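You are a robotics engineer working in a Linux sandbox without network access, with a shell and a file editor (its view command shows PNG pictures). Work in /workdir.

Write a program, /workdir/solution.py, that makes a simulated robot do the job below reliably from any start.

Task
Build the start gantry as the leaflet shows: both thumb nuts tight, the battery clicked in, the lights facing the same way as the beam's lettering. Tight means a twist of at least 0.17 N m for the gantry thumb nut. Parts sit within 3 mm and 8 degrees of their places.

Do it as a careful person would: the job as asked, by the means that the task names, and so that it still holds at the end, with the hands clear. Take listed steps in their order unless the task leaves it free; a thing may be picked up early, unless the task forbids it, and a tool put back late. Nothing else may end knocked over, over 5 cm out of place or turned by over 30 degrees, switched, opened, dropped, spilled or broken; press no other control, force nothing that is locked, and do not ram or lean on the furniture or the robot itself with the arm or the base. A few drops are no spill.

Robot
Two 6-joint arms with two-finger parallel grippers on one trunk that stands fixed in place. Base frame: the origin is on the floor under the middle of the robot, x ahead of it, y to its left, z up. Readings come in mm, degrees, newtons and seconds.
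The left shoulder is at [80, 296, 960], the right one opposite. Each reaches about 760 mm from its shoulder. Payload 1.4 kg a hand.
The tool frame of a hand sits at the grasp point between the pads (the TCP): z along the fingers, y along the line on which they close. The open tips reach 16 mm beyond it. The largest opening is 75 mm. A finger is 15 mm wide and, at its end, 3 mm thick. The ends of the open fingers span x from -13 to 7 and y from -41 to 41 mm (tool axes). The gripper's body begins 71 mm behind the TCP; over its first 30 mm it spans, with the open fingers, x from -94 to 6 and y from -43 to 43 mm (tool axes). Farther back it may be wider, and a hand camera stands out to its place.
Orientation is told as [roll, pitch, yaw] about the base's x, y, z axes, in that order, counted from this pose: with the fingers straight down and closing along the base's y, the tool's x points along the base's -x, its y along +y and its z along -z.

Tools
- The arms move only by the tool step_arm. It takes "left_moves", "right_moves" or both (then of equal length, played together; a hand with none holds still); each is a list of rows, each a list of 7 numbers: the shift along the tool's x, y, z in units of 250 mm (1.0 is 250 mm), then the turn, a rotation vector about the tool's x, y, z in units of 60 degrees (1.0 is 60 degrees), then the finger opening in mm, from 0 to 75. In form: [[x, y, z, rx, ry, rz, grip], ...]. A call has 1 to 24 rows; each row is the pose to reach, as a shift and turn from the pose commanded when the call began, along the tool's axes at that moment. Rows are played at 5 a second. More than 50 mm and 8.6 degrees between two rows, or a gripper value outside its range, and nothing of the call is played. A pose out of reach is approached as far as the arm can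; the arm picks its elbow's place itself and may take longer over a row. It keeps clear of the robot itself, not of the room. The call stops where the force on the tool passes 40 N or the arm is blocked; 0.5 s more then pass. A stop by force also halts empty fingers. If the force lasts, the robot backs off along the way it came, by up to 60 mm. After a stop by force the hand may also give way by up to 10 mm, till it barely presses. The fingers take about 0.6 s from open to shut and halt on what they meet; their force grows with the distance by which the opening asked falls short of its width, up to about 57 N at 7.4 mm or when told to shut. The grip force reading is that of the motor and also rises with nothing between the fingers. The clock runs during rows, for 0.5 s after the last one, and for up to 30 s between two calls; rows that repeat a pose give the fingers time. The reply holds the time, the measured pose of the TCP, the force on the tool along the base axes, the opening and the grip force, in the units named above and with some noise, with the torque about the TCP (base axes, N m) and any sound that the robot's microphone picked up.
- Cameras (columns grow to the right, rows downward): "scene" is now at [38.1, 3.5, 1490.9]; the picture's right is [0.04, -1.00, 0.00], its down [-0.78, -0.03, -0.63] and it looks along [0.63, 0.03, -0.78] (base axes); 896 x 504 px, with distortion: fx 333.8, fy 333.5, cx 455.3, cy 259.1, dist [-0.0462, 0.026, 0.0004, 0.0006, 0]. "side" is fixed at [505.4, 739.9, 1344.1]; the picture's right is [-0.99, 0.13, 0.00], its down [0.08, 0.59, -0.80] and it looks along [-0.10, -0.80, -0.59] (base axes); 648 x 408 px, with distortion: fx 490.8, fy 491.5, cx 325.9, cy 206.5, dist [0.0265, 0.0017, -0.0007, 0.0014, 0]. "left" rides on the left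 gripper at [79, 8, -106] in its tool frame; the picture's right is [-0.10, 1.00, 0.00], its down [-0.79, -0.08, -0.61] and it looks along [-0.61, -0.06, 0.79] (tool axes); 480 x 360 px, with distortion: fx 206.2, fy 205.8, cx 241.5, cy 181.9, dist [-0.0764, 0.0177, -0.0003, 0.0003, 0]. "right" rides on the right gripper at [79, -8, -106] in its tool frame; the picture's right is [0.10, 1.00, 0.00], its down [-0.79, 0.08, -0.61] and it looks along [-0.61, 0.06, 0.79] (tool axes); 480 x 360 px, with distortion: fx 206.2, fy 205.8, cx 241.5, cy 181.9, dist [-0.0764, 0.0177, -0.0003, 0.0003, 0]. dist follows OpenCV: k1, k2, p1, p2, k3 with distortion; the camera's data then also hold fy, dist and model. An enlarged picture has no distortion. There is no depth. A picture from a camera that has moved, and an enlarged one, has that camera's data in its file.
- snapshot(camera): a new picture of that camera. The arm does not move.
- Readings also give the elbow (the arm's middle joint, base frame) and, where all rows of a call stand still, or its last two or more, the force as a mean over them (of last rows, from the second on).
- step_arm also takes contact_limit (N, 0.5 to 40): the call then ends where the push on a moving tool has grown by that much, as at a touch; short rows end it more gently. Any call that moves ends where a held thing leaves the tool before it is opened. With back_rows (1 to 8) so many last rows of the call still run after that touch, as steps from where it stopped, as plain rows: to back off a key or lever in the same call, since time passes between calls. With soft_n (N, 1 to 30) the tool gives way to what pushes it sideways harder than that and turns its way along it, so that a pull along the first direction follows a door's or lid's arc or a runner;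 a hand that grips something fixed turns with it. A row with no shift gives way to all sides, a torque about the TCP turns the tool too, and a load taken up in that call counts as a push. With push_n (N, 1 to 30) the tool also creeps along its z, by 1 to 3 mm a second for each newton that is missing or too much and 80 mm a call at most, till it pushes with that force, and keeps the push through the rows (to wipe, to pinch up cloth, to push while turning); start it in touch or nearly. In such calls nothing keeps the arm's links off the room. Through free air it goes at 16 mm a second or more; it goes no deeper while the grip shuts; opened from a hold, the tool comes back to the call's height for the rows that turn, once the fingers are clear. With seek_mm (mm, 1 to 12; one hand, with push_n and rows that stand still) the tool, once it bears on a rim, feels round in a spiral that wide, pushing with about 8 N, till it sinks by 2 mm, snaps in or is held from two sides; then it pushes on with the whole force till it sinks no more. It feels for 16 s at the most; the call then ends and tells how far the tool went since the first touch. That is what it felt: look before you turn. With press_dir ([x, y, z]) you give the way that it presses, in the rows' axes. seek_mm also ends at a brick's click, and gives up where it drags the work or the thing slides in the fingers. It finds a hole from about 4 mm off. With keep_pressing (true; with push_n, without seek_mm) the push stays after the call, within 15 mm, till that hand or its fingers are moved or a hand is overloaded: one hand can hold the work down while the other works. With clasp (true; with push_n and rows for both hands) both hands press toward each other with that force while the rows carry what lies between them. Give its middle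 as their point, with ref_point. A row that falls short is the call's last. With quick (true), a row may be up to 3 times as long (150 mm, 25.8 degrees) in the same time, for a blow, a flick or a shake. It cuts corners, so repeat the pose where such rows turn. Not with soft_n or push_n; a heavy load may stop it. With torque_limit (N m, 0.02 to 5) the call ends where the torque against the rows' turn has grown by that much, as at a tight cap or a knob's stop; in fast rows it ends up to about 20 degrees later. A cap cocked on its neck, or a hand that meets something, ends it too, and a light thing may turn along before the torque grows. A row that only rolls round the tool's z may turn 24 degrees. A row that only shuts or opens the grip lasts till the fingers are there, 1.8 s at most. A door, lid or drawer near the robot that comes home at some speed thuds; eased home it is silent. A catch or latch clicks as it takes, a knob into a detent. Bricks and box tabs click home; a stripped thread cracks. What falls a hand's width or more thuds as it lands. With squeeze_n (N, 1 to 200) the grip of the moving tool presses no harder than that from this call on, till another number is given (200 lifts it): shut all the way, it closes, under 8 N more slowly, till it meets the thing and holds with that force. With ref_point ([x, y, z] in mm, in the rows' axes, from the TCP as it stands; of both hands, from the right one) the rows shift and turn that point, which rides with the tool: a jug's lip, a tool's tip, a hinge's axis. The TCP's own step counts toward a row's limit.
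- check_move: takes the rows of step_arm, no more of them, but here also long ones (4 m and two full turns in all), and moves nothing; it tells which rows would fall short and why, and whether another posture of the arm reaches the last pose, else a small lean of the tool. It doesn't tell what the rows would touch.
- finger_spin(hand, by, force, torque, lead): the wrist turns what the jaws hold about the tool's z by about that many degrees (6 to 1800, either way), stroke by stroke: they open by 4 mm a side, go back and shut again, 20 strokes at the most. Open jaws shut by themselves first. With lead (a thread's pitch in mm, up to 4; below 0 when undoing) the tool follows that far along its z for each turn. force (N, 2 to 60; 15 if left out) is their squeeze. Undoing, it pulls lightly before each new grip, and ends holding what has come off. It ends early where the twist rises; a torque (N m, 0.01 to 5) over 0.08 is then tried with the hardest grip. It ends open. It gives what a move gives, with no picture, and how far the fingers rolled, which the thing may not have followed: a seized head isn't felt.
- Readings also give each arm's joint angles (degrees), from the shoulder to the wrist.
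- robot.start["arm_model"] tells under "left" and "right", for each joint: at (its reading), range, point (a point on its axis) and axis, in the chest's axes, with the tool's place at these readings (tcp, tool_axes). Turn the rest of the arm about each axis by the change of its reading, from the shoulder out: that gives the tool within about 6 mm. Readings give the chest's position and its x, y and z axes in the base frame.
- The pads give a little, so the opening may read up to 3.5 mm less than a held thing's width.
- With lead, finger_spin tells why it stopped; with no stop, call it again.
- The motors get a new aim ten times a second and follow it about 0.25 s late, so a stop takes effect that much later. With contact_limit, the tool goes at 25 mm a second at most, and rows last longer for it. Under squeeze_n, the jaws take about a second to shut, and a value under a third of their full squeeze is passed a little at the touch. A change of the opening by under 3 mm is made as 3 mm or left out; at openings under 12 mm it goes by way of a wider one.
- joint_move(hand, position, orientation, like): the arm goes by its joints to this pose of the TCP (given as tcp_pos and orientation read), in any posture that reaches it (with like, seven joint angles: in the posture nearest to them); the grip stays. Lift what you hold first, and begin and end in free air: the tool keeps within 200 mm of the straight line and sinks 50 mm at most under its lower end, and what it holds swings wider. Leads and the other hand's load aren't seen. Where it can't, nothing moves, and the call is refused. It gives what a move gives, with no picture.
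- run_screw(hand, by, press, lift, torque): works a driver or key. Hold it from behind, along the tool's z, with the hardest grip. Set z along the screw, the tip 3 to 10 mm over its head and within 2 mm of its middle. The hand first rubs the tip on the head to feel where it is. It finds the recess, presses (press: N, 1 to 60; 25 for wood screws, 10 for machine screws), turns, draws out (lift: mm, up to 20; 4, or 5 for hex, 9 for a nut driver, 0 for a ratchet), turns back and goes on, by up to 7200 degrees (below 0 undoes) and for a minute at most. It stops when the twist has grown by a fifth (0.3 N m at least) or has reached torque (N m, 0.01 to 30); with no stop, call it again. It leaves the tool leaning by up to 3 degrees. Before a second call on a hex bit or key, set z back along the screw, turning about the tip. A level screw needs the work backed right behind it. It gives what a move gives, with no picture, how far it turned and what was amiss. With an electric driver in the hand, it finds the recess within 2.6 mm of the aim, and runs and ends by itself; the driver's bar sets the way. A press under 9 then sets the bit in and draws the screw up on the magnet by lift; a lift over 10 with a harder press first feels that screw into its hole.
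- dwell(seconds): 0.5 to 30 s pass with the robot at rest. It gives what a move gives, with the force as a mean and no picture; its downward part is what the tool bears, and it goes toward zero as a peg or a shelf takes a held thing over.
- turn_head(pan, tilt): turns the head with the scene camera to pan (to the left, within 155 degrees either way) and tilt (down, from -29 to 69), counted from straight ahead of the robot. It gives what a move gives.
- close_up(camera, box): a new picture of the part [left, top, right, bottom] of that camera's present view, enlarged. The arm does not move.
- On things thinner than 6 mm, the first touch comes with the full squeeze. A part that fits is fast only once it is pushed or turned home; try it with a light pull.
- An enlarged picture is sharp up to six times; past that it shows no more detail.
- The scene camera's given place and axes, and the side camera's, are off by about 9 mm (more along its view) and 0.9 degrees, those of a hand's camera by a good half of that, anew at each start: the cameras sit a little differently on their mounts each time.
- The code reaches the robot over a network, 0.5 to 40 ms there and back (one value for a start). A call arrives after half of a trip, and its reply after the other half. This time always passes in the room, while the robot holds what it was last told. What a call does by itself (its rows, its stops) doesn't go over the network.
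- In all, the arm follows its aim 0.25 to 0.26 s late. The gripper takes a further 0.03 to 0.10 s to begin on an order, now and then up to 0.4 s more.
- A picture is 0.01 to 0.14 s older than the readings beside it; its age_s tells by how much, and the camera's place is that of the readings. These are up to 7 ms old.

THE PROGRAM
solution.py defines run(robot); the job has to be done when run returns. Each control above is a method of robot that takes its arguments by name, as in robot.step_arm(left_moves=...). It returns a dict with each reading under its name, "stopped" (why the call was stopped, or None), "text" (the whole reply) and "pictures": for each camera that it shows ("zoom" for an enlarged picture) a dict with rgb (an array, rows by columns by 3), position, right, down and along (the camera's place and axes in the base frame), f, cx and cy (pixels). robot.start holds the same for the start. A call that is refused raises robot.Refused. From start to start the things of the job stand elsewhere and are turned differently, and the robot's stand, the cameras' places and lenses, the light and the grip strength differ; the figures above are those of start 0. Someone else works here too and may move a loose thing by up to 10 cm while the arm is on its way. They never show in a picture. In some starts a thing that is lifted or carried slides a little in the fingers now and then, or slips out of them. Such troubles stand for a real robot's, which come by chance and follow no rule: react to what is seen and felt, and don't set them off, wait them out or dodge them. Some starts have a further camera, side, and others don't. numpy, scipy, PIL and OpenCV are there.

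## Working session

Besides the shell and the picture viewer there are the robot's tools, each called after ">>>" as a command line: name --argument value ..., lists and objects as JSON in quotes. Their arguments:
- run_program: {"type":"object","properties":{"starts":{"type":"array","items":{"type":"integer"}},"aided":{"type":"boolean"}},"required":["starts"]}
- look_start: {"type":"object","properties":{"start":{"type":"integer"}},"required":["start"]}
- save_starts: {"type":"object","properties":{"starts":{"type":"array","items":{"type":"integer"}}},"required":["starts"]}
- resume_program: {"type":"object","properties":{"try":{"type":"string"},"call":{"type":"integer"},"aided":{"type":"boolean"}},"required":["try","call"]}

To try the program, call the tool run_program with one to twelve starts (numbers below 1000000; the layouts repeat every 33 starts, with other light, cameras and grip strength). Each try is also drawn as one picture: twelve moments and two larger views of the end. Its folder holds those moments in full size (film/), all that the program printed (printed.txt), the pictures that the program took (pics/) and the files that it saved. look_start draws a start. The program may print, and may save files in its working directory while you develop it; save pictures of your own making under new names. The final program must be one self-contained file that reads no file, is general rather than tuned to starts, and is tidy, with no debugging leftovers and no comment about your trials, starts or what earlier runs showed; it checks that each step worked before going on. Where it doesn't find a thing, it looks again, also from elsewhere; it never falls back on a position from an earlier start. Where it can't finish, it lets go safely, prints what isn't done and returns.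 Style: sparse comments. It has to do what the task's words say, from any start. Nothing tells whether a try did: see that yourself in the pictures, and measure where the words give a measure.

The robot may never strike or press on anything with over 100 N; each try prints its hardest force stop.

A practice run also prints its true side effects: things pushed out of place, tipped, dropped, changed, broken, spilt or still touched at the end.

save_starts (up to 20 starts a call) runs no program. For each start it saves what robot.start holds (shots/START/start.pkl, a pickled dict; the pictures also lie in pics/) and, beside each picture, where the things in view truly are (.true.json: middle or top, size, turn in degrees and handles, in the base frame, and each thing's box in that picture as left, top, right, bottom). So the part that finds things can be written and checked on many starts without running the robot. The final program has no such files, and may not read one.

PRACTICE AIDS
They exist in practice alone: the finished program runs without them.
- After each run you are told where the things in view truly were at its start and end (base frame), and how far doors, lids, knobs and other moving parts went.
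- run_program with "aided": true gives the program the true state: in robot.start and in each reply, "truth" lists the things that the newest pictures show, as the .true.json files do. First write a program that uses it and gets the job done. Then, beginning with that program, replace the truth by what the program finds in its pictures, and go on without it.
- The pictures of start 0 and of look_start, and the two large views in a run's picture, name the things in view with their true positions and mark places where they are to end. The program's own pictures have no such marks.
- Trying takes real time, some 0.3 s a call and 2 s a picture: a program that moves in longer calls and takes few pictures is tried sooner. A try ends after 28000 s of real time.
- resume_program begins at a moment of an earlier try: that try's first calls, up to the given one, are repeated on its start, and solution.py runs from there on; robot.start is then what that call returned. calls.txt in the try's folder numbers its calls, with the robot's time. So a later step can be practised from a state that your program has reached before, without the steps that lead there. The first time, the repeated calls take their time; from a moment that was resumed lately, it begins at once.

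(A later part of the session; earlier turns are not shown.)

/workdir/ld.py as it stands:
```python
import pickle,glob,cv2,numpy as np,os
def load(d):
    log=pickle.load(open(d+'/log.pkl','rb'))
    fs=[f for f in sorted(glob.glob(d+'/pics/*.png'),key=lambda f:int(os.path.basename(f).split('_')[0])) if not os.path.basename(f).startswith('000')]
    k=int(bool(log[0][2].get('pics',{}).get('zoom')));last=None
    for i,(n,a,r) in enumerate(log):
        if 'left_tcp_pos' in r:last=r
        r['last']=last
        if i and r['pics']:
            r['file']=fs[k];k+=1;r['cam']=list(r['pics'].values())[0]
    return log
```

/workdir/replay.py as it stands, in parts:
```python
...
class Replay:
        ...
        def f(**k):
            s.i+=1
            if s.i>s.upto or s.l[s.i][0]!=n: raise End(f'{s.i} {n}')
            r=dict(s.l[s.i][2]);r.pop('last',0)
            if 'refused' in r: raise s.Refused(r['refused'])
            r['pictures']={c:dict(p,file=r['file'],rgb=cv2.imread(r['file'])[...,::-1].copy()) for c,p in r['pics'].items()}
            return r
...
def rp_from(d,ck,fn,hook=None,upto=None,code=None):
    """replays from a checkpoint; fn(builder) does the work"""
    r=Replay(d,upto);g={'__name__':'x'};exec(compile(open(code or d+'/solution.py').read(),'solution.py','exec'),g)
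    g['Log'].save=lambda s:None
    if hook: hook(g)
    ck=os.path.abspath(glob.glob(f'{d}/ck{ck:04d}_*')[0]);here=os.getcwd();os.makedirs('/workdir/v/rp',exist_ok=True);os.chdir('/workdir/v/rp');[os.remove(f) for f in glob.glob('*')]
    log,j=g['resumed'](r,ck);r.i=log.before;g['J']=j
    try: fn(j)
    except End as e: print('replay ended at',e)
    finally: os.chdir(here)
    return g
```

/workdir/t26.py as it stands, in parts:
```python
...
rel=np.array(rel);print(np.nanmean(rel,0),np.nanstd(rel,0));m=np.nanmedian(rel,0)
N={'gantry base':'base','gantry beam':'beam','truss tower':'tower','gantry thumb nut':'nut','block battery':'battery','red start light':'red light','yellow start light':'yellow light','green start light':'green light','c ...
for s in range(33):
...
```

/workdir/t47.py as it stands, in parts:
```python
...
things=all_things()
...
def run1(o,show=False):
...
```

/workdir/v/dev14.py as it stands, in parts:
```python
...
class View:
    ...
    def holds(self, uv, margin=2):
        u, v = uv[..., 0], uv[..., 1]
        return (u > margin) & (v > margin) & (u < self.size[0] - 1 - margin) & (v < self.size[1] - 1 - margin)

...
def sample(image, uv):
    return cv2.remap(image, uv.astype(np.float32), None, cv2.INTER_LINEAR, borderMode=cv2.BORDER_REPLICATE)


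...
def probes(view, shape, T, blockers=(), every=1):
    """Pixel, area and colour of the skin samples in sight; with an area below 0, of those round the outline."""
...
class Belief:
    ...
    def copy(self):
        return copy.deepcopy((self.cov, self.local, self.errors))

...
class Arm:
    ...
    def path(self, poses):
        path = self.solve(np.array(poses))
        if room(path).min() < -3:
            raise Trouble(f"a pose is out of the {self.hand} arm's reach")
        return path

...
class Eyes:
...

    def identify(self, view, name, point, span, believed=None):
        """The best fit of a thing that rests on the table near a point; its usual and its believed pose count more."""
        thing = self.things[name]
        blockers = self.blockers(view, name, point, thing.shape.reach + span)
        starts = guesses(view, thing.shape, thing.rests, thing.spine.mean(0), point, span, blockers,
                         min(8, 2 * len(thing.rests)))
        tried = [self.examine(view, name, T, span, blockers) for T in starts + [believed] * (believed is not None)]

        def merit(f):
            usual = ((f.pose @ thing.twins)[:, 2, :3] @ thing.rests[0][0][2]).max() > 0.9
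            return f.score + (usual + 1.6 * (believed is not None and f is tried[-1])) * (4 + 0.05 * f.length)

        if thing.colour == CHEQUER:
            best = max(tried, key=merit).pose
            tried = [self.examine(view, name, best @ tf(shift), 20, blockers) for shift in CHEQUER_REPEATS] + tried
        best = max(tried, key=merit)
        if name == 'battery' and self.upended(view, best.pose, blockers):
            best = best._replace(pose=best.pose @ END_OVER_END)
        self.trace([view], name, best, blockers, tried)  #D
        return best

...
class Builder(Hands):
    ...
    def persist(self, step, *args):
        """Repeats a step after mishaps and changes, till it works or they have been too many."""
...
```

View /workdir/v/m.png

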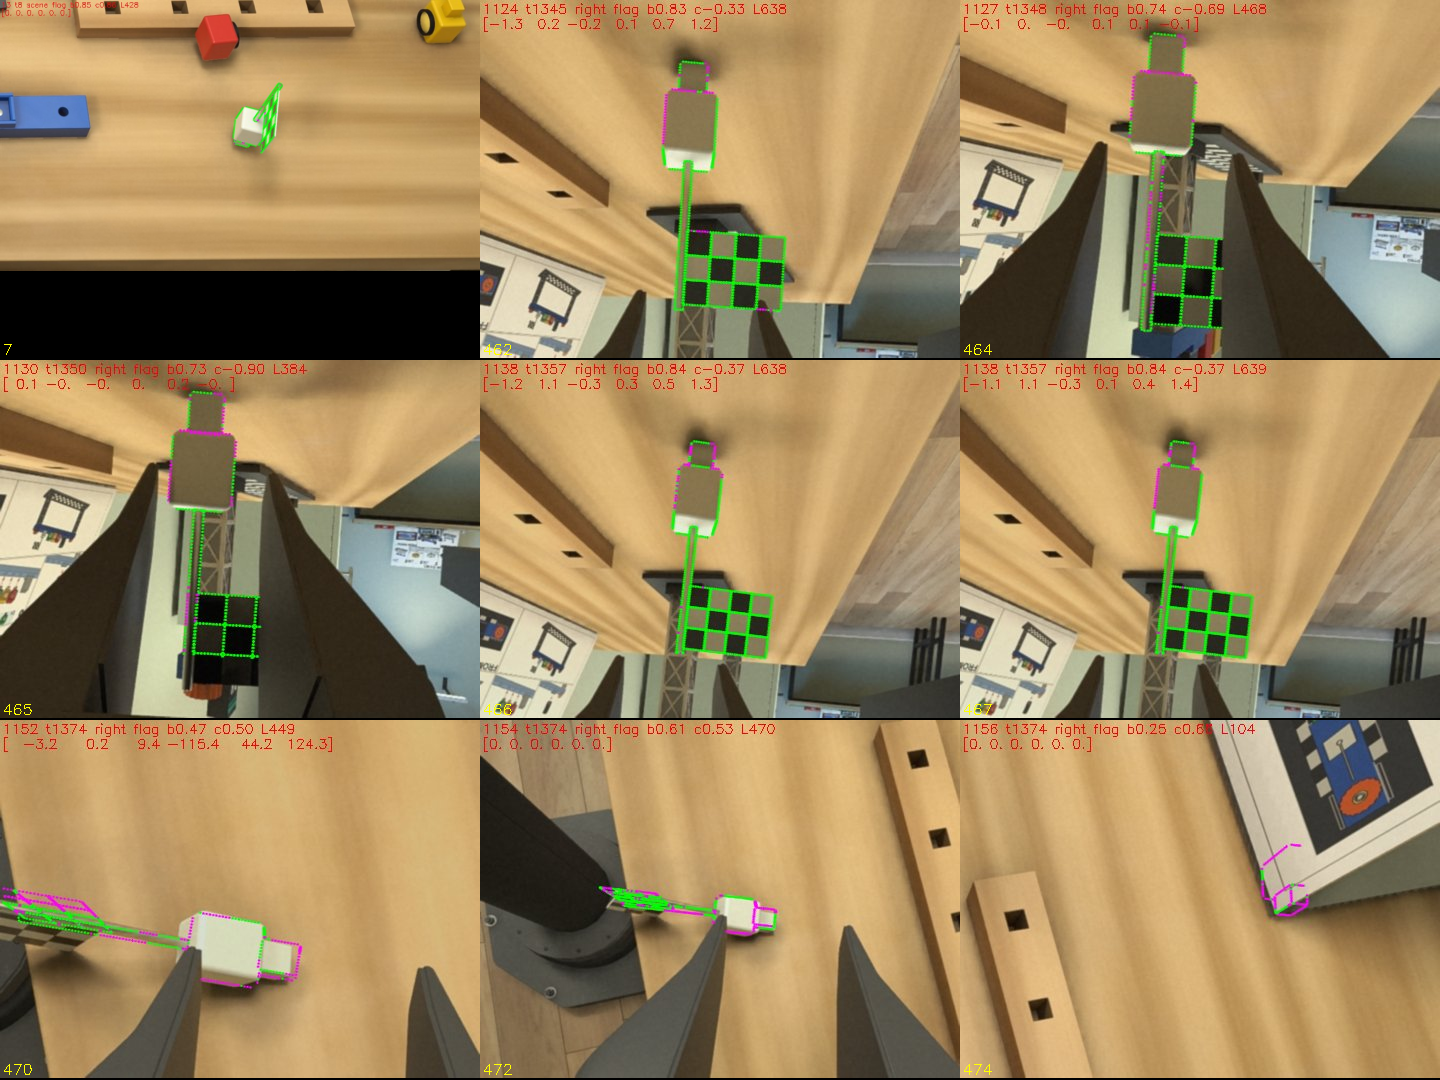

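```bash
cd /workdir && python3 mt.py 036:111 468 469 476 481; sed -n '1136,1153p' runs/036_start111/calls.txt | cut -c1-220; grep -n "flag" runs/036_start111/printed.txt | tail -5; cat src/g_plan.py
```

```text
1136 1357.3 s joint_move
1137 1357.3 s close_up
1138 1357.8 s close_up
1139 1360.2 s step_arm
1140 1360.2 s close_up
1141 1361.8 s step_arm
1142 1361.8 s close_up
1143 1362.8 s step_arm
1144 1363.7 s step_arm
1145 1365.6 s step_arm
1146 1365.6 s close_up
1147 1365.7 s close_up
1148 1371.8 s step_arm
1149 1373.7 s step_arm
1150 1374.4 s joint_move
1151 1374.4 s close_up
1152 1375.3 s close_up
1153 1375.3 s close_up
8:Trying again: no way was found to bring the flag to its place.
9:Trying again: the flag was not found.
10:Trying again: the flag was not found.
11:Could not go on: the flag was not found.
12:Not done: flag.


# ---------------------------------------------------------------- room to move

FINGER = np.array([(16, -4.65, 2.7), (2.4, -16.9, 5.15), (-11, -29.7, 7.6), (-45, -56, 21.7), (-62, -80, 25)])
BODY = np.array([(-44, 0, -110, 33), (-44, 0, -140, 33), (-44, 0, -170, 33),
                 (90, 0, -118, 24), (60, 0, -125, 14), (35, 0, -128, 14), (10, 0, -130, 14)], float)
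LIMBS = ((1, (0, 0, 264), 50), (2, (80, 0, 50), 45), (2, (160, 0, 60), 42), (3, (0, 0, 0), 45), (3, (35, 0, 55), 38),
         (3, (74, 0, 20), 38), (3, (74, 0, 68), 36))


@functools.lru_cache(32)
def hand_balls(width):
    """Balls that fill the hand, as x, y, z and radius in the tool's frame; the fingers' come first."""
    balls = []
    for z, n in ((14.6, 3), (8.5, 3), (2.4, 4), (-4, 4), (-11, 4), (-21, 4), (-32, 4), (-45, 3)):
        back, thick = (np.interp(z, FINGER[::-1, 0], FINGER[::-1, k]) for k in (1, 2))
        balls += [(x, side * (width + thick) / 2, z, thick / 2) for side in (1, -1)
                  for x in np.linspace(back + thick / 2, 6.5 - thick / 2, n)]
    half = max(43, width / 2 + 25) - 16
    balls += [(x, y, -81, 20) for x in np.linspace(-76, -11, 4) for y in np.linspace(-half, half, 4)]
    return np.vstack([balls, BODY])


FINGER_BALLS = 58


def arm_balls(hand, q, width, load=np.zeros((0, 4))):
    """The middles and radii of the balls that fill an arm and its load, for one set of joint angles or for many."""
    frames, own = links(hand, q), np.vstack([hand_balls(round(width)), load])
    P = own[:, :3] @ frames[6][..., :3, :3].swapaxes(-1, -2) + frames[6][..., None, :3, 3]
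    limbs = np.stack([frames[j][..., :3, :3] @ np.array(p, float) + frames[j][..., :3, 3] for j, p, _ in LIMBS], -2)
    return np.concatenate([P, limbs], -2), np.r_[own[:, 3], [r for _, _, r in LIMBS]]


class Balls:
    """An arm without its fingers, as something that hides things."""

    def __init__(self, hand, q, width):
        P, radii = (a[FINGER_BALLS:] for a in arm_balls(hand, q, width))
        self.P, self.radii = P, radii + 6
        self.centre = (P.min(0) + P.max(0)) / 2
        self.reach = np.linalg.norm(P - self.centre, axis=1).max() + 50

    def hides(self, points, eye):
        rays, d = points - eye, self.P - eye
        lengths = (rays ** 2).sum(1)[:, None]
        along = rays @ d.T
        t = np.clip(along / lengths, 0, 1)
        return ((d ** 2).sum(1) - 2 * t * along + t * t * lengths < self.radii ** 2).any(1)


ROBOT_BLOCKS = [(tf((-75, 0, 446)), np.array([225, 400, 447.0])), (tf((-20, 0, 1250)), np.array([90, 110, 360.0]))]


def block_distance(P, T, half):
    d = abs((P - T[:3, 3]) @ T[:3, :3]) - half
    d, inside = np.maximum(d, 0), np.minimum(np.maximum(np.maximum(d[..., 0], d[..., 1]), d[..., 2]), 0)
    return np.sqrt(np.einsum('...i,...i', d, d)) + inside


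def shape_balls(shape, T):
    """Balls that hold a shape's blocks, in the frame in which it has the pose T."""
    balls = []
    for B, half in shape.blocks:
        pitch = max(np.sort(half)[1], 6) if np.sort(half)[0] > 4 else 6
        counts = np.maximum(np.round(half / pitch), 1).astype(int)
        cells = itertools.product(*(((np.arange(n) + 0.5) / n * 2 - 1) * h for n, h in zip(counts, half)))
        balls += [np.r_[apply(T @ B, p), 0.8 * np.linalg.norm(half / counts)] for p in cells]
    return np.array(balls)


class World:
    """What one arm has to keep clear of, in the robot's frame."""

    def __init__(self, eyes, hand, layout, other_q=None):
        belief, other = eyes.belief, eyes.arms[OTHER[hand]]
        self.hand, self.back = hand, inv(belief.pose('robot'))
        self.table = self.back @ belief.pose('table')
        self.other = [np.concatenate([a[:FINGER_BALLS:3], a[FINGER_BALLS:]])
                      for a in arm_balls(other.hand, other.q if other_q is None else other_q, other.width)]
        self.things = []
        for name, T in layout:
            shape, T = eyes.shape(name), self.back @ T
            corners = apply(T, shape.corners)
            self.things.append((corners.min(0), corners.max(0), 5 * (name == 'leaflet'),
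                                [(T @ B, half) for B, half in shape.blocks]))

    def clearance(self, q, width, load=np.zeros((0, 4)), enough=25):
        """For each set of joint angles, the millimetres to spare; the fingers need least and may go near the table."""
        P, radii = arm_balls(self.hand, q, width, load)
        radii = radii + np.r_[[0] * FINGER_BALLS, [4] * (len(radii) - FINGER_BALLS - len(LIMBS) - len(load)),
                              [0] * len(load), [8] * len(LIMBS)]
        x, y, z = np.moveaxis((P - self.table[:3, 3]) @ self.table[:3, :3], -1, 0)
        z = z - radii
        z[:, :FINGER_BALLS] = np.minimum(5 * z[:, :FINGER_BALLS] - 6, z[:, :FINGER_BALLS] + 6)
        spare = np.minimum(np.minimum(np.minimum(-x, y) - radii - 5, z), enough).ravel()
        P, radii = P.reshape(-1, 3), np.tile(radii, len(q))
        x, y, z, span = *P.T, radii + enough
        robot = [((-300, -400, 0), (150, 400, 1600), 8, ROBOT_BLOCKS)]
        for lo, hi, margin, blocks in self.things + robot:
            near = np.nonzero((z - span < hi[2]) & (x - span < hi[0]) & (x + span > lo[0]) & (y - span < hi[1])
                              & (y + span > lo[1]))[0]
            for T, half in blocks if len(near) else ():
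                spare[near] = np.minimum(spare[near], block_distance(P[near], T, half) - radii[near] - margin)
        Q, sizes = self.other
        near = np.nonzero((y - span < Q[:, 1].max() + 70) & (y + span > Q[:, 1].min() - 70))[0]
        if len(near):
            spare[near] = np.minimum(spare[near], (cdist(P[near], Q) - sizes).min(1) - radii[near] - 20)
        return spare.reshape(len(q), -1).min(1)

    def cost(self, poses, width, rise=30, firm=False, rough=False, slack=0):
        """What it costs to shut the fingers at each pose, to back out of it and to rise from it; infinite if it can't.

        In a firm pose the wrist can bear a hard push down. A rough answer goes by the joints alone."""
        poses = self.back @ poses
        cost, left = np.zeros(len(poses)), np.nonzero(poses[:, 2, 2] < 0.3)[0]
        moves = [(0, 0), (40, 0), (0, rise), (20, 0), (0, rise / 3), (0, rise * 2 / 3)]
        joints, spare, angles = np.full(len(poses), 99.0), np.full(len(poses), 12.0), []
        for back, up in moves[:1 if rough else 6 if rise > 50 else 4]:
            angles.append(np.zeros((len(poses), 6)))
            angles[-1][left] = ik(self.hand, backed_off(raised(poses[left], up), back))
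            joints[left] = np.minimum(joints[left], room(angles[-1][left]) - 5 * rough + min(slack, 3))
            left = left[joints[left] > 2.5]
        if firm:
            cost[left] = wrist_lever(self.hand, angles[0][left]) / (60 + 6 * slack)
            left = left[cost[left] < 1]
        for q, opening in [(q, width) for q in angles] + [(angles[0], max(width - OPENING, 1))] if not rough else ():
            if len(left):
                spare[left] = np.minimum(spare[left], self.clearance(q[left], opening, enough=12) + slack)
                left = left[spare[left] > 0.8]
        total = np.full(len(poses), np.inf)
        cost[left] += 6 / (0.5 + reserve(np.array(angles)[:, left]).min(0))
        total[left] = cost[left] + 5 / (joints[left] - 1) + 3 / spare[left] + 0.5 * (1 + poses[left, 2, 2])
        return total

    def route(self, start, end, width, load=np.zeros((0, 4))):
        """Joint angles to pass on a clear way between two postures; a narrow way only where there is no wide one."""
        for margin in (20, 11, 5):
            path = self.explore(start, end, width, load, margin)
            if path:
                return path
        raise Trouble(f'no clear way was found for the {self.hand} arm')

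    def explore(self, start, end, width, load, margin):
        ends = self.clearance(np.array([start, end]), width, load)
        places = fk(self.hand, np.array([start, end]))[:, :3, 3]

        def shortfall(q):
            away = cdist(fk(self.hand, q)[:, :3, 3], places) + 60 * cdist(q, [start, end])
            needed = (ends - 1.5 - 0.1 * abs(ends) + 0.007 * margin * away).min(1)
            return np.minimum(needed, margin) - self.clearance(q, width, load)

        def length(a, b):
            return abs(b - a) @ JOINT_ARMS

        def clear(a, b):
            return shortfall(np.linspace(a, b, 3 + int(length(a, b) / 22))[1:]).max() <= 0

        def exits(q):
            T = fk(self.hand, q)
            vias = ik(self.hand, np.array([raised(backed_off(T, back), up) for back, up in EXITS]))
            return [[q]] + [[q, via] for via in vias[room(vias) > 0] if clear(q, via)]

        def shortened(path):
            k = next((k for k in range(len(path) - 1, 1, -1) if clear(path[0], path[k])), 1)
            return path[k:k + 1] + (shortened(path[k:]) if k + 1 < len(path) else [])

        if clear(start, end):
            return [end]
        trees = [exits(start), exits(end)]
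        for a, b in sorted(itertools.product(*trees), key=lambda pair: len(pair[0]) + len(pair[1]))[1:]:
            if clear(a[-1], b[-1]):
                return a[1:] + b[::-1]
        random = np.random.default_rng(margin)
        for spread in np.geomspace(0.12, 0.9, 14):
            share = random.uniform(-0.1, 1.1, (40, 1)).clip(0, 1)
            vias = start + share * (end - start) + spread * (random.normal(size=(40, 6)) * (0.5, 0.5, 0.6, 1, 0.7, 0.8)
                                                             - (0, 0.5, 0.3, -0.6, 0, 0))
            vias = vias[room(vias) > 1]
            vias = vias[shortfall(vias) <= -2] if len(vias) else vias
            for via in sorted(vias, key=lambda via: length(start, via) + length(via, end))[:10]:
                joined = []
                for tree in trees:
                    nearest = sorted(tree[1:], key=lambda path: length(path[-1], via))[:2]
                    path = next((path for path in tree[:1] + nearest if clear(path[-1], via)), None)
                    if path:
                        joined.append(path)
                        tree.append(path + [via])
                if len(joined) == 2:
                    return shortened(joined[0] + [via] + joined[1][::-1])
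        return None


EXITS = ((0, 50), (50, 0), (40, 40), (0, 110))
JOINT_ARMS = np.array([450, 450, 400, 250, 170, 110.0])


# ---------------------------------------------------------------- grasps

OPENING = 14
ANGLES = [quarter + angle for quarter in range(0, 360, 90) for angle in (0, 15, 30, 38, 45, 52, 60, 75)]
TIPS = np.array([(6.5, 0, 16), (-4.65, 0, 16), (-16.9, 0, 2.4)])
PAD = np.array([(x, 0, z) for z in np.arange(-13, 16, 2.0) for x in np.arange(-29.5, 6, 2.0)
                if x > np.interp(z, FINGER[::-1, 0], FINGER[::-1, 1])])


class Grasps:
    """The ways to pinch a thing: the tool's pose in its frame, the width between the fingers, and a cost."""

    def __init__(self, thing):
        found = []
        for axis, low, high, points in thing.pinches:
            width, flat = high[axis] - low[axis] + 2, [k for k in range(3) if k != axis]
            low, high = np.array(low)[flat], np.array(high)[flat]

            def area(G):
                on = apply(G, PAD)[:, flat]
                return 4 * np.clip(np.minimum(on - low, high - on).min(1) / 2 + 0.5, 0, 1).sum()

            signs = (1,) if thing.twins[:, axis, axis].min() < -0.99 else (1, -1)
            for sign, angle in itertools.product(signs, ANGLES):
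                y, z = sign * np.eye(3)[axis], -np.eye(3)[flat[1]]
                R = np.c_[np.cross(y, z), y, z] @ ry(angle * RAD)
                poses = [backed_off(tf(point, R), depth) @ tf((max(0, 2.5 - 0.3 * depth), 0, 0))
                         for point in points for depth in (11, 7, 2, -5)]
                if not points:
                    tips = (TIPS @ R.T)[:, 2]
                    height = 3.3 - tips.min() if R[2, 2] < 0.1 else high[1] - 3.3 - tips.max()
                    poses = [max((tf((x, 0, height), R) for x in range(-14, 15)),
                                 key=lambda G: area(G) - G[:3, 2] @ G[:3, 3])]
                found += [(G, width, 90 / min(area(G), 320)) for G in poses
                          if area(G) >= 45 + 15 * bool(points) and self.fits(thing.shape, G, width)]
        self.poses, self.widths, self.costs = (np.array(a) for a in zip(*found))

    @staticmethod
    def fits(shape, G, width):
        for opening, back, least in ((0, 0, -0.5), (OPENING, 0, 2), (OPENING, 15, 2), (OPENING, 30, 2)):
            balls = hand_balls(round(width + opening))
            P = apply(backed_off(G, back), balls[:, :3])
            radii = balls[:, 3] + 4 * (np.arange(len(balls)) >= FINGER_BALLS)
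            if min((block_distance(P, T, half) - radii).min() for T, half in shape.blocks) < least:
                return False
        return True

    def table(self, world, poses, only=None, **needs):
        """The cost of each grasp on the thing at each of these poses."""
        cost = np.full((len(poses), len(self.poses)), np.inf)
        for width in np.unique(self.widths):
            which = np.nonzero((self.widths == width) & (True if only is None else only))[0]
            tools = (np.array(poses)[:, None] @ self.poses[which]).reshape(-1, 4, 4)
            cost[:, which] = world.cost(tools, width + OPENING, **needs).reshape(len(poses), -1)
        return cost

    def shun(self, G, cost):
        """Makes the grasps that are turned like this one dearer."""
        self.costs = self.costs + cost * ((self.poses[:, :3, :3] * G[:3, :3]).sum((1, 2)) > 2.85)

    def above_table(self, T):
        """Which grasps keep the hand above the table."""
        balls = hand_balls(40)
        tools, radii = T @ self.poses, balls[:, 3] + 3.5 * (np.arange(len(balls)) >= FINGER_BALLS)
        return (tools[:, 2, :3] @ balls[:, :3].T + tools[:, 2, 3:] - radii).min(1) > TABLE + 1.3


def on_beam(T):
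    return T[2, 3] > TABLE + TOWER


def plan(worlds, thing, grasps, start, goals, needs, rests, now=None):
    """The first move that leads to a goal: hand, grasp, the twin that it takes, and where to put the thing down first.

    `rests` gives the poses in which it may be put down, by tilt. With the worlds as they are `now`, a first move is
    made in those, and has to end on the table."""
    twins = start @ thing.twins
    picks = {hand: grasps.table(world, twins) + grasps.costs for hand, world in (now or worlds).items()}
    first = np.array([picks[hand].min(0) for hand in worlds])
    last = np.array([grasps.table(world, goals, **needs).min(0) for world in worlds.values()])
    if not (np.isfinite(first).any() and np.isfinite(last).any()):
        return None

    def move(cost, stop):
        h, g = np.unravel_index(cost.argmin(), cost.shape)
        hand = list(worlds)[h]
        return Move(hand, g, thing.twins[picks[hand][:, g].argmin()], stop, cost.min())

    best = move(first + last + (np.inf if now else 0), None)
    if best.cost < first.min() + last.min() + REGRASP:
        return best
    stops, extra, costs = [], [], []
    for poses, tippy in rests():
        twins = poses[:, None] @ thing.twins
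        rough = [[grasps.table(world, twins[:, k], only=grasps.above_table(twins[0, k]), rough=True)
                  for k in range(len(thing.twins))] for world in worlds.values()]
        stops, extra, costs = stops + list(poses), extra + list(tippy), costs + [np.min(rough, axis=1)]
    if not stops:
        return best if np.isfinite(best.cost) else None
    costs, extra, checked = np.concatenate(costs, axis=1), np.array(extra) + REGRASP, set()
    barred = np.array([np.inf if now and on_beam(T) else 0 for T in stops])
    for _ in range(250):
        onward = last
        for _ in range(3):
            then = (costs + (onward + grasps.costs)[:, None]).min((0, 2)) + extra
            onward = np.minimum(last, (costs + then[:, None]).min(1))
        total = costs + first[:, None] + (then + barred)[:, None]
        if total.min() >= best.cost:
            break
        chain = [total.min((0, 2)).argmin()]
        for _ in range(3):
            h, g = np.unravel_index((costs[:, chain[-1]] + onward + grasps.costs).argmin(), last.shape)
            chain += [(costs[h, :, g] + then).argmin()] * int(onward[h, g] < last[h, g])
        if checked.issuperset(chain):
            return move(total[:, chain[0]], stops[chain[0]])
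        for k in set(chain) - checked:
            costs[:, k] = [grasps.table(world, stops[k] @ thing.twins).min(0) for world in worlds.values()]
        checked.update(chain)
        globals().get('DBG', []).append((round(total.min(), 1), chain))  #D
    return best if np.isfinite(best.cost) else None


REGRASP = 2.0
Move = collections.namedtuple('Move', 'hand grasp twin stop cost')
```

View /workdir/v/m.png

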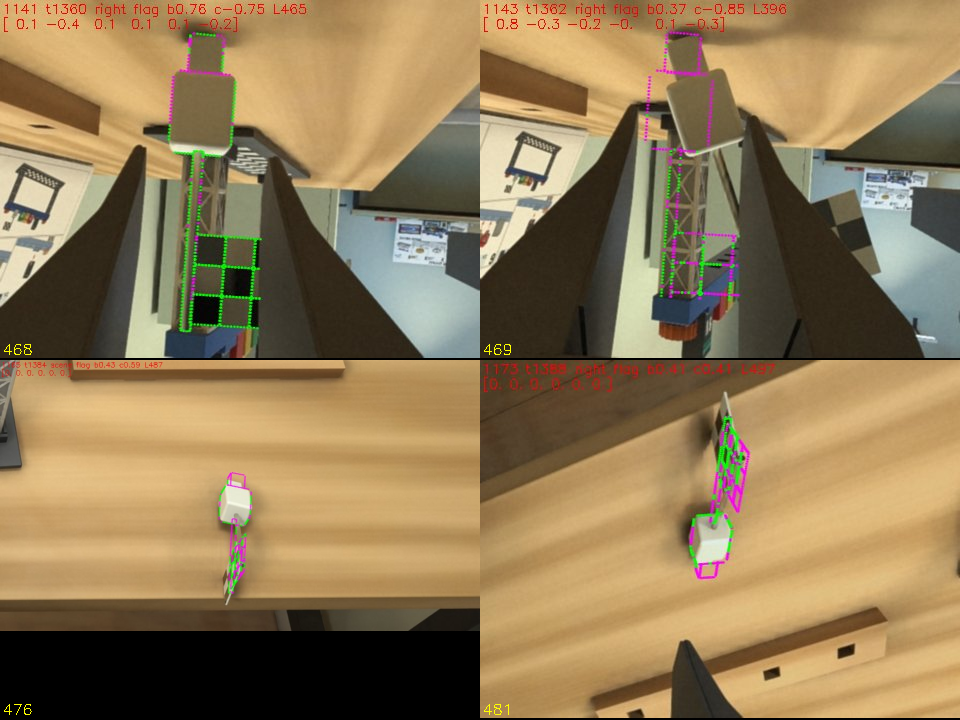

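```bash
cd /workdir && ls -d runs/0{26,27,28,29,30,31,32,33,34,36}_*/ck*stepflag.pkl 2>/dev/null | awk -F/ '{print $2, $3}' | tr '\n' ';' | cut -c1-2500; grep -n "^WHITE\|WHITE,\|ANY" src/b_shapes.py | head -5; sed -n 1,120p src/b_shapes.py
```

```text
026_start33 ck1142_stepflag.pkl;026_start33 ck1214_stepflag.pkl;026_start45 ck1236_stepflag.pkl;026_start45 ck1307_stepflag.pkl;027_start43 ck1600_stepflag.pkl;027_start43 ck1682_stepflag.pkl;027_start44 ck1113_stepflag.pkl;027_start44 ck1174_stepflag.pkl;027_start48 ck1432_stepflag.pkl;027_start48 ck1527_stepflag.pkl;027_start54 ck1180_stepflag.pkl;027_start54 ck1245_stepflag.pkl;027_start69 ck1183_stepflag.pkl;027_start69 ck1259_stepflag.pkl;027_start72 ck1236_stepflag.pkl;027_start72 ck2373_stepflag.pkl;029_start57 ck1260_stepflag.pkl;030_start37 ck1091_stepflag.pkl;030_start37 ck1240_stepflag.pkl;030_start38 ck1048_stepflag.pkl;030_start38 ck1125_stepflag.pkl;030_start41 ck1032_stepflag.pkl;030_start41 ck1102_stepflag.pkl;030_start52 ck1095_stepflag.pkl;030_start52 ck1168_stepflag.pkl;030_start55 ck1140_stepflag.pkl;030_start55 ck1214_stepflag.pkl;030_start56 ck1321_stepflag.pkl;030_start56 ck1394_stepflag.pkl;030_start58 ck1017_stepflag.pkl;030_start58 ck1112_stepflag.pkl;030_start59 ck1045_stepflag.pkl;030_start62 ck1007_stepflag.pkl;030_start62 ck1103_stepflag.pkl;030_start63 ck1023_stepflag.pkl;030_start63 ck1091_stepflag.pkl;031_start49 ck1046_stepflag.pkl;031_start49 ck1116_stepflag.pkl;031_start59 ck1110_stepflag.pkl;031_start59 ck1301_stepflag.pkl;031_start65 ck1189_stepflag.pkl;031_start65 ck1272_stepflag.pkl;031_start66 ck1191_stepflag.pkl;031_start66 ck1268_stepflag.pkl;031_start67 ck1328_stepflag.pkl;031_start67 ck1398_stepflag.pkl;031_start68 ck1034_stepflag.pkl;031_start68 ck1102_stepflag.pkl;031_start73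 ck1408_stepflag.pkl;031_start73 ck1507_stepflag.pkl;031_start75 ck1075_stepflag.pkl;031_start75 ck1142_stepflag.pkl;031_start82 ck1224_stepflag.pkl;031_start82 ck1293_stepflag.pkl;031_start92 ck1170_stepflag.pkl;031_start92 ck1303_stepflag.pkl;031_start98 ck1064_stepflag.pkl;031_start98 ck1125_stepflag.pkl;033_start90 ck1447_stepflag.pkl;036_start110 ck1118_stepflag.pkl;036_start110 ck1182_stepflag.pkl;036_start111 ck1117_stepflag.pkl;036_start114 ck1430_stepflag.pkl;036_start114 ck1494_stepflag.pkl;036_start117 ck1203_stepflag.pkl;036_start117 ck1360_stepflag.pkl;036_start120 ck1169_stepflag.pkl;036_start120 ck1235_stepflag.pkl;
5:ANY, RED, YELLOW, GREEN, ORANGE, BLUE, GREY, DARK, GLOSSY, WHITE, TEAL, WOOD, SHADE, CHEQUER = range(14)
150:    s.box(-140, 140, -25, 25, 0, PLATE - 4.9, ANY, edges=False)
156:        s.prism(ring(2.95, 12, (x, 0)), PLATE, ROD_TOP - 0.7, ANY)
157:        s.mark(ring(2.1, 12, (x, 0)), ROD_TOP, ANY)
167:            s.mark(ring(D('holer', 3.4), 16, (x, 0)), z, ANY, F)


# ---------------------------------------------------------------- the parts' shapes

ANY, RED, YELLOW, GREEN, ORANGE, BLUE, GREY, DARK, GLOSSY, WHITE, TEAL, WOOD, SHADE, CHEQUER = range(14)


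def ring(radius, n=24, centre=(0, 0)):
    a = np.arange(n) * 2 * math.pi / n
    return np.c_[np.cos(a), np.sin(a)] * radius + centre


def rectangle(x0, x1, y0, y1):
    return np.array([(x0, y0), (x1, y0), (x1, y1), (x0, y1)], float)


def sides(outline):
    """Start, vector and outward normal of each side of an anticlockwise outline."""
    d = np.roll(outline, -1, 0) - outline
    return outline, d, unit(np.c_[d[:, 1], -d[:, 0]])


def lifted(xy, z):
    xy = np.atleast_2d(xy)
    return np.c_[xy, np.full(len(xy), float(z))]


class Shape:
    """Convex solids and painted marks, sampled along their edges and over their skin; true within `rough` mm.

    A face that is seen flatter than `gloss` (a sine) mirrors the background and vanishes in it."""

    def __init__(self, step, grain, rough=0.2, gloss=0.0):
        self.step, self.grain, self.rough, self.gloss = step, grain, rough, gloss
        self.hulls, self.blocks, self.edges, self.skin = [], [], [], []

    def line(self, F, a, b, n1, n2, out, colour, radius=0.0, crease=True):
        length = np.linalg.norm(b - a)
        n = max(1, round(length / self.step))
        R = F[:3, :3]
        rest = np.r_[R @ unit(b - a), R @ n1, R @ n2, R @ out, radius, crease, colour, length / n, len(self.edges)]
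        points = apply(F, a + np.outer((np.arange(n) + 0.5) / n, b - a))
        self.edges.append(np.c_[points, np.tile(rest, (n, 1))])

    def patch(self, F, corner, u, v, normal, colour, outline=None):
        nu, nv = (max(1, round(np.linalg.norm(d) / self.grain)) for d in (u, v))
        a, b = (g.reshape(-1, 1) for g in np.meshgrid((np.arange(nu) + 0.5) / nu, (np.arange(nv) + 0.5) / nv))
        P = corner + a * u + b * v
        if outline is not None:
            start, _, out = sides(outline)
            P = P[(P[:, :2] @ out.T <= (start * out).sum(1)).all(1)]
        rest = np.r_[F[:3, :3] @ normal, np.linalg.norm(np.cross(u, v)) / (nu * nv), colour]
        self.skin.append(np.c_[apply(F, P), np.tile(rest, (len(P), 1))])

    def prism(self, outline, z0, z1, colour, F=tf(), radius=0.0, edges=True, block=True):
        start, d, out = sides(outline)
        lo, hi = outline.min(0), outline.max(0)
        normals = np.vstack([lifted(out, 0), EZ, -EZ]) @ F[:3, :3].T
        offsets = np.r_[(start * out).sum(1), z1, -z0] - 0.3 * radius - 0.15
        self.hulls.append((normals, offsets + normals @ F[:3, 3]))
        if block:
            self.blocks.append((F @ tf(np.r_[(lo + hi) / 2, (z0 + z1) / 2]), np.r_[hi - lo, z1 - z0] / 2))
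        for z, n in ((z0, -EZ), (z1, EZ)):
            self.patch(F, np.r_[lo, z], (hi - lo)[0] * EX, (hi - lo)[1] * EY, n, colour, outline)
        core = outline - radius * (out + np.roll(out, 1, 0))
        out = lifted(out, 0)
        for i, (a, b) in enumerate(zip(core, np.roll(core, -1, 0))):
            self.patch(F, np.r_[start[i], z0], np.r_[d[i], 0], (z1 - z0) * EZ, out[i], colour)
            if edges:
                low, high, sharp = z0 + radius, z1 - radius, radius < 0.7
                for z, n in ((low, -EZ), (high, EZ)):
                    self.line(F, np.r_[a, z], np.r_[b, z], out[i], n, out[i] + n, colour, radius, sharp)
                self.line(F, np.r_[a, low], np.r_[a, high], out[i], out[i - 1], out[i] + out[i - 1], colour,
                          radius, sharp and len(outline) == 4)

    def box(self, x0, x1, y0, y1, z0, z1, colour, **more):
        self.prism(rectangle(x0, x1, y0, y1), z0, z1, colour, **more)

    def loft(self, low, high, colour, edges=True, capped=False):
        """A tapering block between two anticlockwise quadrangles."""
        rise, run = high - low, np.roll(low, -1, 0) - low
        out = unit(np.cross(run, rise))
        normals = np.vstack([out, -EZ, EZ])
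        self.hulls.append((normals, (normals * np.vstack([low, low[0], high[0]])).sum(1) - 0.15))
        for i in range(4 * edges):
            top = high[(i + 1) % 4] - high[i]
            taper = (run[i] - top) / 2
            self.patch(tf(), low[i] + taper / 2, (run[i] + top) / 2, rise[i] - taper, out[i], colour)
            self.line(tf(), low[i], high[i], out[i], out[i - 1], out[i] + out[i - 1], colour, crease=False)
            if capped:
                self.line(tf(), high[i], high[(i + 1) % 4], out[i], EZ, out[i] + EZ, colour, crease=False)

    def rim(self, outline, which, colour, F):
        start, d, out = (lifted(v, 0) for v in sides(outline))
        for i in which:
            self.line(F, start[i], start[i] + d[i], EZ, EZ, out[i], colour)

    def mark(self, outline, z, colour, F=tf(), edges=True):
        start, _, out = sides(outline)
        self.rim(outline, range(len(outline) * edges), colour, F @ tf((0, 0, z)))
        for S in self.skin:
            P = apply(inv(F), S[:, :3])
            inside = (P[:, :2] @ out.T <= (start * out).sum(1)).all(1) & (abs(P[:, 2] - z) < 0.5)
            S[inside & (S[:, 3:6] @ F[:3, 2] > 0.9), 7] = colour

    def socket(self, x, half, wall, z0, z1, colour, edges=True):
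        a, b = half
        self.box(x - a - wall, x + a + wall, -b - wall, -b, z0, z1, colour, edges=False)
        self.box(x - a - wall, x + a + wall, b, b + wall, z0, z1, colour, edges=False)
        self.box(x - a - wall, x - a, -b, b, z0, z1, colour, edges=False)
        self.box(x + a, x + a + wall, -b, b, z0, z1, colour, edges=False)
        start, d, out = (lifted(v, 0) for v in sides(rectangle(x - a - wall, x + a + wall, -b - wall, b + wall)))
        for i, corner in enumerate(start + z1 * EZ if edges else ()):
            self.line(tf(), corner, corner + d[i], out[i], EZ, out[i] + EZ, colour)
            self.line(tf(), corner - (z1 - z0) * EZ, corner, out[i], out[i - 1], out[i] + out[i - 1], colour)

    def done(self):
        self.edges, self.skin = np.vstack([np.zeros((0, 20))] + self.edges), np.vstack(self.skin)
        self.normals = np.vstack([n for n, _ in self.hulls])
        self.offsets = np.concatenate([d for _, d in self.hulls])
```

```bash
cd /workdir && cat > t49.py <<'E'
"""t49.py RUN_startS: dump the state at each measure/identify of the lights and the flag, from the red light's step on"""
import sys,pickle,copy,glob,os,numpy as np
import replay
d=sys.argv[1]
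out=[]
def hook(g):
    os.makedirs(f'/tmp/rp_{d}',exist_ok=True)
    E=g['Eyes']; pic=E.picture
    def picture(s,*a,**k):
        v=pic(s,*a,**k); v.rec=s.robot.log[-1][2]; v.wood0=v.wood; return v
    E.picture=picture
    for fn in ('measure','identify'):
        def wrap(f,fn=fn):
            def w(s,views,name,*a,**k):
                if name.endswith(('light','flag')):
                    vs=views if fn=='measure' else [views]
                    out.append(dict(fn=fn,name=name,a=copy.deepcopy(a),k=copy.deepcopy(k),n=len(s.robot.log),k0=getattr(s,'k',0)+1,belief=copy.deepcopy(s.belief.__dict__),known=list(s.known),
                        width={h:x.width for h,x in s.arms.items()},views=[(v.camera,v.rec['file'],v.rec['pics']['zoom'],v.wood0) for v in vs]))
                return f(s,views,name,*a,**k)
            return w
        setattr(E,fn,wrap(getattr(E,fn)))
    E.trace=lambda s,*a: setattr(s,'k',getattr(s,'k',0)+1)
    g['checkpoint']=lambda *a:None
ck=int(os.path.basename(sorted(glob.glob(f'runs/{d}/ck*stepredlight.pkl'))[0])[2:6])
def work(j):
    for n in ('red light','green light','yellow light','flag'): j.persist(j.step,n)
    j.persist(j.stand_down)
    for n in ('battery','red light','green light','yellow light','flag'): j.persist(j.step,n)
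try: replay.rp_from('runs/'+d,ck,work,hook)
except Exception as e: print('exc',repr(e))
pickle.dump(out,open(f'v/set_{d}_lf.pkl','wb'));print(d,len(out))
E
time (echo 036_start117 036_start111 036_start110 036_start114 036_start120 033_start90 031_start49 031_start59 031_start65 031_start66 031_start67 031_start68 031_start73 031_start75 031_start82 031_start92 031_start98 030_start37 | tr ' ' '\n' | OMP_NUM_THREADS=1 timeout 560 xargs -P2 -I{} sh -c 'python3 t49.py {} 2>&1 | tail -2')
```

```text
                    ~~~~^^^^^^^^^^^^^^^^^^^^^^^^^^
FileNotFoundError: [Errno 2] No such file or directory: 'v/set_036_start117_lf.pkl'
036_start110 95
Trying again: the yellow light did not go in.
036_start114 153
036_start120 94
replay ended at 1201 close_up
033_start90 0
exc Trouble(Trouble('the flag was not found'))
036_start111 252
031_start49 82
031_start65 93
031_start59 115
031_start66 91
031_start67 122
031_start68 72
replay ended at 1419 step_arm
031_start73 79
031_start75 72
031_start92 95
031_start82 107
031_start98 82
030_start37 104
real	3m39.435s
user	6m59.750s
sys	0m5.798s
```

```bash
cd /workdir && OMP_NUM_THREADS=1 python3 t49.py 036_start117 2>&1 | tail -2; cat > t50.py <<'E'
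"""flag colour statistics"""
from t47 import *
import glob
rows=[]
for f in sorted(glob.glob('v/set_*_lf.pkl')):
    for o in pickle.load(open(f,'rb')):
        if o['name']!='flag' or o['fn']!='measure': continue
        x=run1(o)
        if not x: continue
        fit_,off,r,v,bl=x
        uv,area,kind=probes(v,things['flag'].shape,fit_.pose,bl)
        ok=v.holds(uv)
        def st(m):
            if m.sum()<3: return np.full(3,np.nan)
            p=sample(v.image,uv[m][None])[0];u,w=np.log(p[:,0]/p[:,1]),np.log(p[:,2]/p[:,1])
            return np.array([np.median(u),np.median(u-w),np.median(p[:,:2].max(1))])
        rows.append((f[6:-7],o['k0'],v.camera[:5],fit_.backed,fit_.coloured,fit_.length,st(ok&(area>0)),st(ok&(area<0)),r))
pickle.dump(rows,open('v/flagcol.pkl','wb'))
for r in rows:
    if r[4]<0.0 or not r[-1]: print(r[0],r[1],r[2],f'b{r[3]:.2f} c{r[4]:.2f} L{r[5]:.0f}',r[6].round(2),r[7].round(2),r[8])
print(len(rows))
E
python3 t50.py 2>&1 | cut -c1-130 | awk 'NR%2==1' | head -70
```

```text
Trying again: the flag is no longer there.
036_start117 102
030_start37 109 right b0.71 c-0.06 L126 [  0.11   0.42 126.  ] [  0.2    0.6  203.39] True
030_start37 120 left  b0.71 c-0.41 L226 [  0.03   0.2  105.2 ] [  0.03   0.24 159.49] True
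030_start37 132 left  b0.74 c-0.08 L168 [  0.06   0.21 116.17] [  0.07   0.29 192.44] True
030_start37 140 left  b0.72 c-0.08 L282 [  0.04   0.17 116.96] [  0.06   0.27 172.06] True
030_start37 152 right b0.46 c-0.39 L93 [ -0.04   0.12 101.63] [ -0.02   0.16 173.11] False
030_start37 157 right b0.50 c0.02 L93 [ -0.04   0.1  113.9 ] [  0.09   0.36 198.25] False
030_start37 162 right b0.47 c-0.23 L96 [ -0.04   0.11 103.16] [  0.05   0.31 178.94] False
030_start37 167 right b0.54 c0.20 L93 [ -0.04   0.1  122.13] [  0.08   0.36 210.88] False
030_start37 175 right b0.65 c-0.19 L60 [ -0.05   0.08 104.42] [  0.14   0.54 177.68] True
031_start49 110 left  b0.55 c-0.74 L95 [  0.02   0.18 164.49] [  0.06   0.21 227.51] True
031_start49 115 left  b0.54 c-0.71 L94 [  0.02   0.17 148.71] [  0.06   0.21 209.27] False
031_start49 122 left  b0.49 c-0.49 L60 [  0.02   0.14 156.98] [  0.06   0.2  226.22] False
031_start59 111 right b0.66 c-0.69 L217 [  0.07   0.27 106.15] [  0.02   0.09 206.16] True
031_start59 119 right b0.66 c-0.09 L207 [ -0.03   0.05 124.26] [ -0.02   0.04 220.6 ] True
031_start59 127 right b0.67 c-0.28 L207 [ -0.03   0.05 116.37] [ -0.02   0.05 192.26] True
031_start59 135 right b0.68 c-0.17 L184 [ -0.03   0.05 117.69] [ -0.05  -0.01 217.27] True
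031_start59 143 right b0.70 c-0.27 L173 [ -0.02   0.05 113.21] [ -0.06  -0.02 204.59] True
031_start59 148 right b0.64 c-0.48 L214 [ -0.01   0.15 108.38] [ -0.02   0.05 225.83] True
031_start59 156 right b0.65 c-0.74 L205 [ -0.03   0.06 100.78] [ -0.02   0.05 176.87] True
031_start59 164 right b0.71 c-0.59 L159 [ -0.02   0.05 101.27] [ -0.02   0.05 218.25] True
031_start65 123 right b0.77 c-0.35 L146 [  0.01   0.31 100.31] [  0.18   0.4  133.25] True
031_start65 128 right b0.70 c-0.56 L118 [ 0.01  0.31 87.98] [  0.2    0.65 176.72] False
031_start65 136 right b0.79 c-0.76 L87 [-0.    0.27 70.49] [nan nan nan] True
031_start65 141 right b0.80 c-0.81 L82 [-0.    0.26 65.92] [nan nan nan] False
031_start66 111 right b0.78 c-0.28 L140 [-0.    0.22 97.53] [  0.18   0.45 146.39] True
031_start66 119 right b0.66 c-0.67 L121 [-0.03  0.17 88.73] [  0.17   0.41 127.95] False
031_start66 124 right b0.66 c-0.68 L120 [-0.02  0.16 89.25] [  0.17   0.4  125.11] False
031_start66 128 right b0.80 c-0.82 L89 [-0.03  0.1  62.4 ] [nan nan nan] True
031_start66 132 right b0.78 c-0.83 L90 [-0.03  0.12 58.66] [nan nan nan] False
031_start67 162 right b0.73 c-0.11 L165 [  0.08   0.37 107.57] [  0.21   0.62 151.62] True
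031_start67 164 right b0.75 c-0.19 L205 [  0.05   0.28 106.81] [  0.19   0.45 142.28] True
031_start68 97 right b0.67 c-0.11 L94 [  0.03   0.21 109.72] [nan nan nan] True
031_start75 92 right b0.76 c-0.20 L151 [  0.01   0.23 104.52] [  0.18   0.49 175.71] True
031_start75 100 right b0.67 c-0.45 L141 [-0.    0.23 93.89] [  0.01   0.23 134.94] True
031_start75 108 right b0.77 c-0.72 L89 [-0.01  0.22 71.34] [nan nan nan] True
031_start82 149 left  b0.60 c-0.12 L95 [  0.08   0.24 198.  ] [  0.11   0.28 263.54] True
031_start82 154 left  b0.44 c-0.21 L64 [  0.07   0.23 171.41] [  0.11   0.28 232.42] False
031_start92 96 right b0.75 c-0.12 L257 [  0.06   0.25 130.28] [  0.01   0.05 269.49] True
031_start92 104 right b0.74 c-0.58 L245 [  0.06   0.28 107.46] [ -0.01   0.09 189.68] True
031_start92 112 right b0.70 c-1.00 L219 [ 0.01  0.19 81.37] [ -0.01   0.08 187.07] False
031_start92 117 right b0.71 c-0.76 L216 [ 0.01  0.19 93.53] [ -0.02   0.05 193.75] True
031_start92 146 right b0.80 c-0.07 L313 [-0.01  0.11 96.28] [nan nan nan] True
031_start98 106 right b0.75 c-0.07 L168 [  0.03   0.34 116.35] [  0.2    0.6  172.84] True
031_start98 110 right b0.68 c-0.26 L193 [  0.04   0.22 102.43] [  0.24   0.68 184.62] True
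031_start98 118 right b0.68 c-0.24 L189 [  0.04   0.21 102.33] [  0.24   0.7  183.25] True
031_start98 125 right b0.71 c-0.50 L161 [ 0.02  0.22 89.95] [  0.21   0.56 176.73] True
036_start110 116 right b0.78 c-0.37 L468 [  0.14   0.48 130.82] [  0.23   0.62 143.55] True
036_start110 118 right b0.70 c-0.74 L264 [  0.14   0.49 109.23] [  0.18   0.53 198.85] True
036_start110 120 right b0.76 c-0.57 L264 [  0.02   0.2  113.28] [  0.04   0.16 241.22] True
036_start110 126 right b0.76 c-0.47 L264 [ -0.12  -0.02 112.73] [ -0.11  -0.07 246.98] True
036_start110 132 right b0.74 c-0.66 L231 [-0.14 -0.07 96.28] [ -0.11  -0.07 236.62] True
036_start111 116 right b0.83 c-0.33 L637 [  0.13   0.51 137.92] [  0.21   0.63 202.16] True
036_start111 118 right b0.73 c-0.90 L384 [  0.14   0.56 112.37] [  0.19   0.62 189.24] False
036_start111 121 right b0.76 c-0.75 L465 [  0.15   0.56 124.93] [  0.2    0.63 191.73] True
036_start111 124 right b0.41 c0.14 L314 [  0.18   0.61 136.58] [  0.21   0.64 179.94] False
036_start114 223 left  b0.59 c-0.13 L102 [ -0.04   0.08 186.71] [ -0.01   0.09 241.05] True
036_start114 229 right b0.71 c-0.05 L105 [  0.02   0.23 105.53] [  0.19   0.56 173.23] True
036_start117 95 right b0.79 c-0.45 L641 [  0.13   0.52 134.54] [  0.23   0.68 173.45] True
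036_start117 97 right b0.72 c-0.78 L388 [  0.13   0.53 105.97] [  0.22   0.66 177.52] False
036_start117 100 right b0.76 c-0.65 L461 [  0.14   0.54 128.33] [  0.22   0.68 197.7 ] True
036_start117 111 right b0.69 c-0.13 L137 [  0.06   0.24 115.46] [  0.06   0.15 192.42] True
036_start117 123 right b0.70 c-0.00 L112 [  0.04   0.19 112.01] [  0.04   0.13 134.4 ] True
036_start117 129 left  b0.77 c-0.16 L167 [  0.02   0.17 124.25] [  0.05   0.15 221.94] True
036_start117 144 right b0.50 c-0.02 L95 [  0.04   0.21 107.05] [nan nan nan] False
036_start117 157 right b0.63 c-0.06 L59 [  0.02   0.17 103.68] [nan nan nan] True
036_start120 127 left  b0.70 c-0.68 L192 [  0.04   0.19 159.61] [  0.07   0.22 229.18] True
036_start120 131 left  b0.68 c-0.77 L188 [  0.04   0.18 114.63] [  0.07   0.22 184.77] True
036_start120 135 left  b0.79 c-0.42 L143 [  0.03   0.16 132.94] [  0.07   0.21 124.51] True
036_start120 139 left  b0.81 c-0.38 L134 [  0.02   0.13 122.01] [  0.08   0.2  100.3 ] True
```

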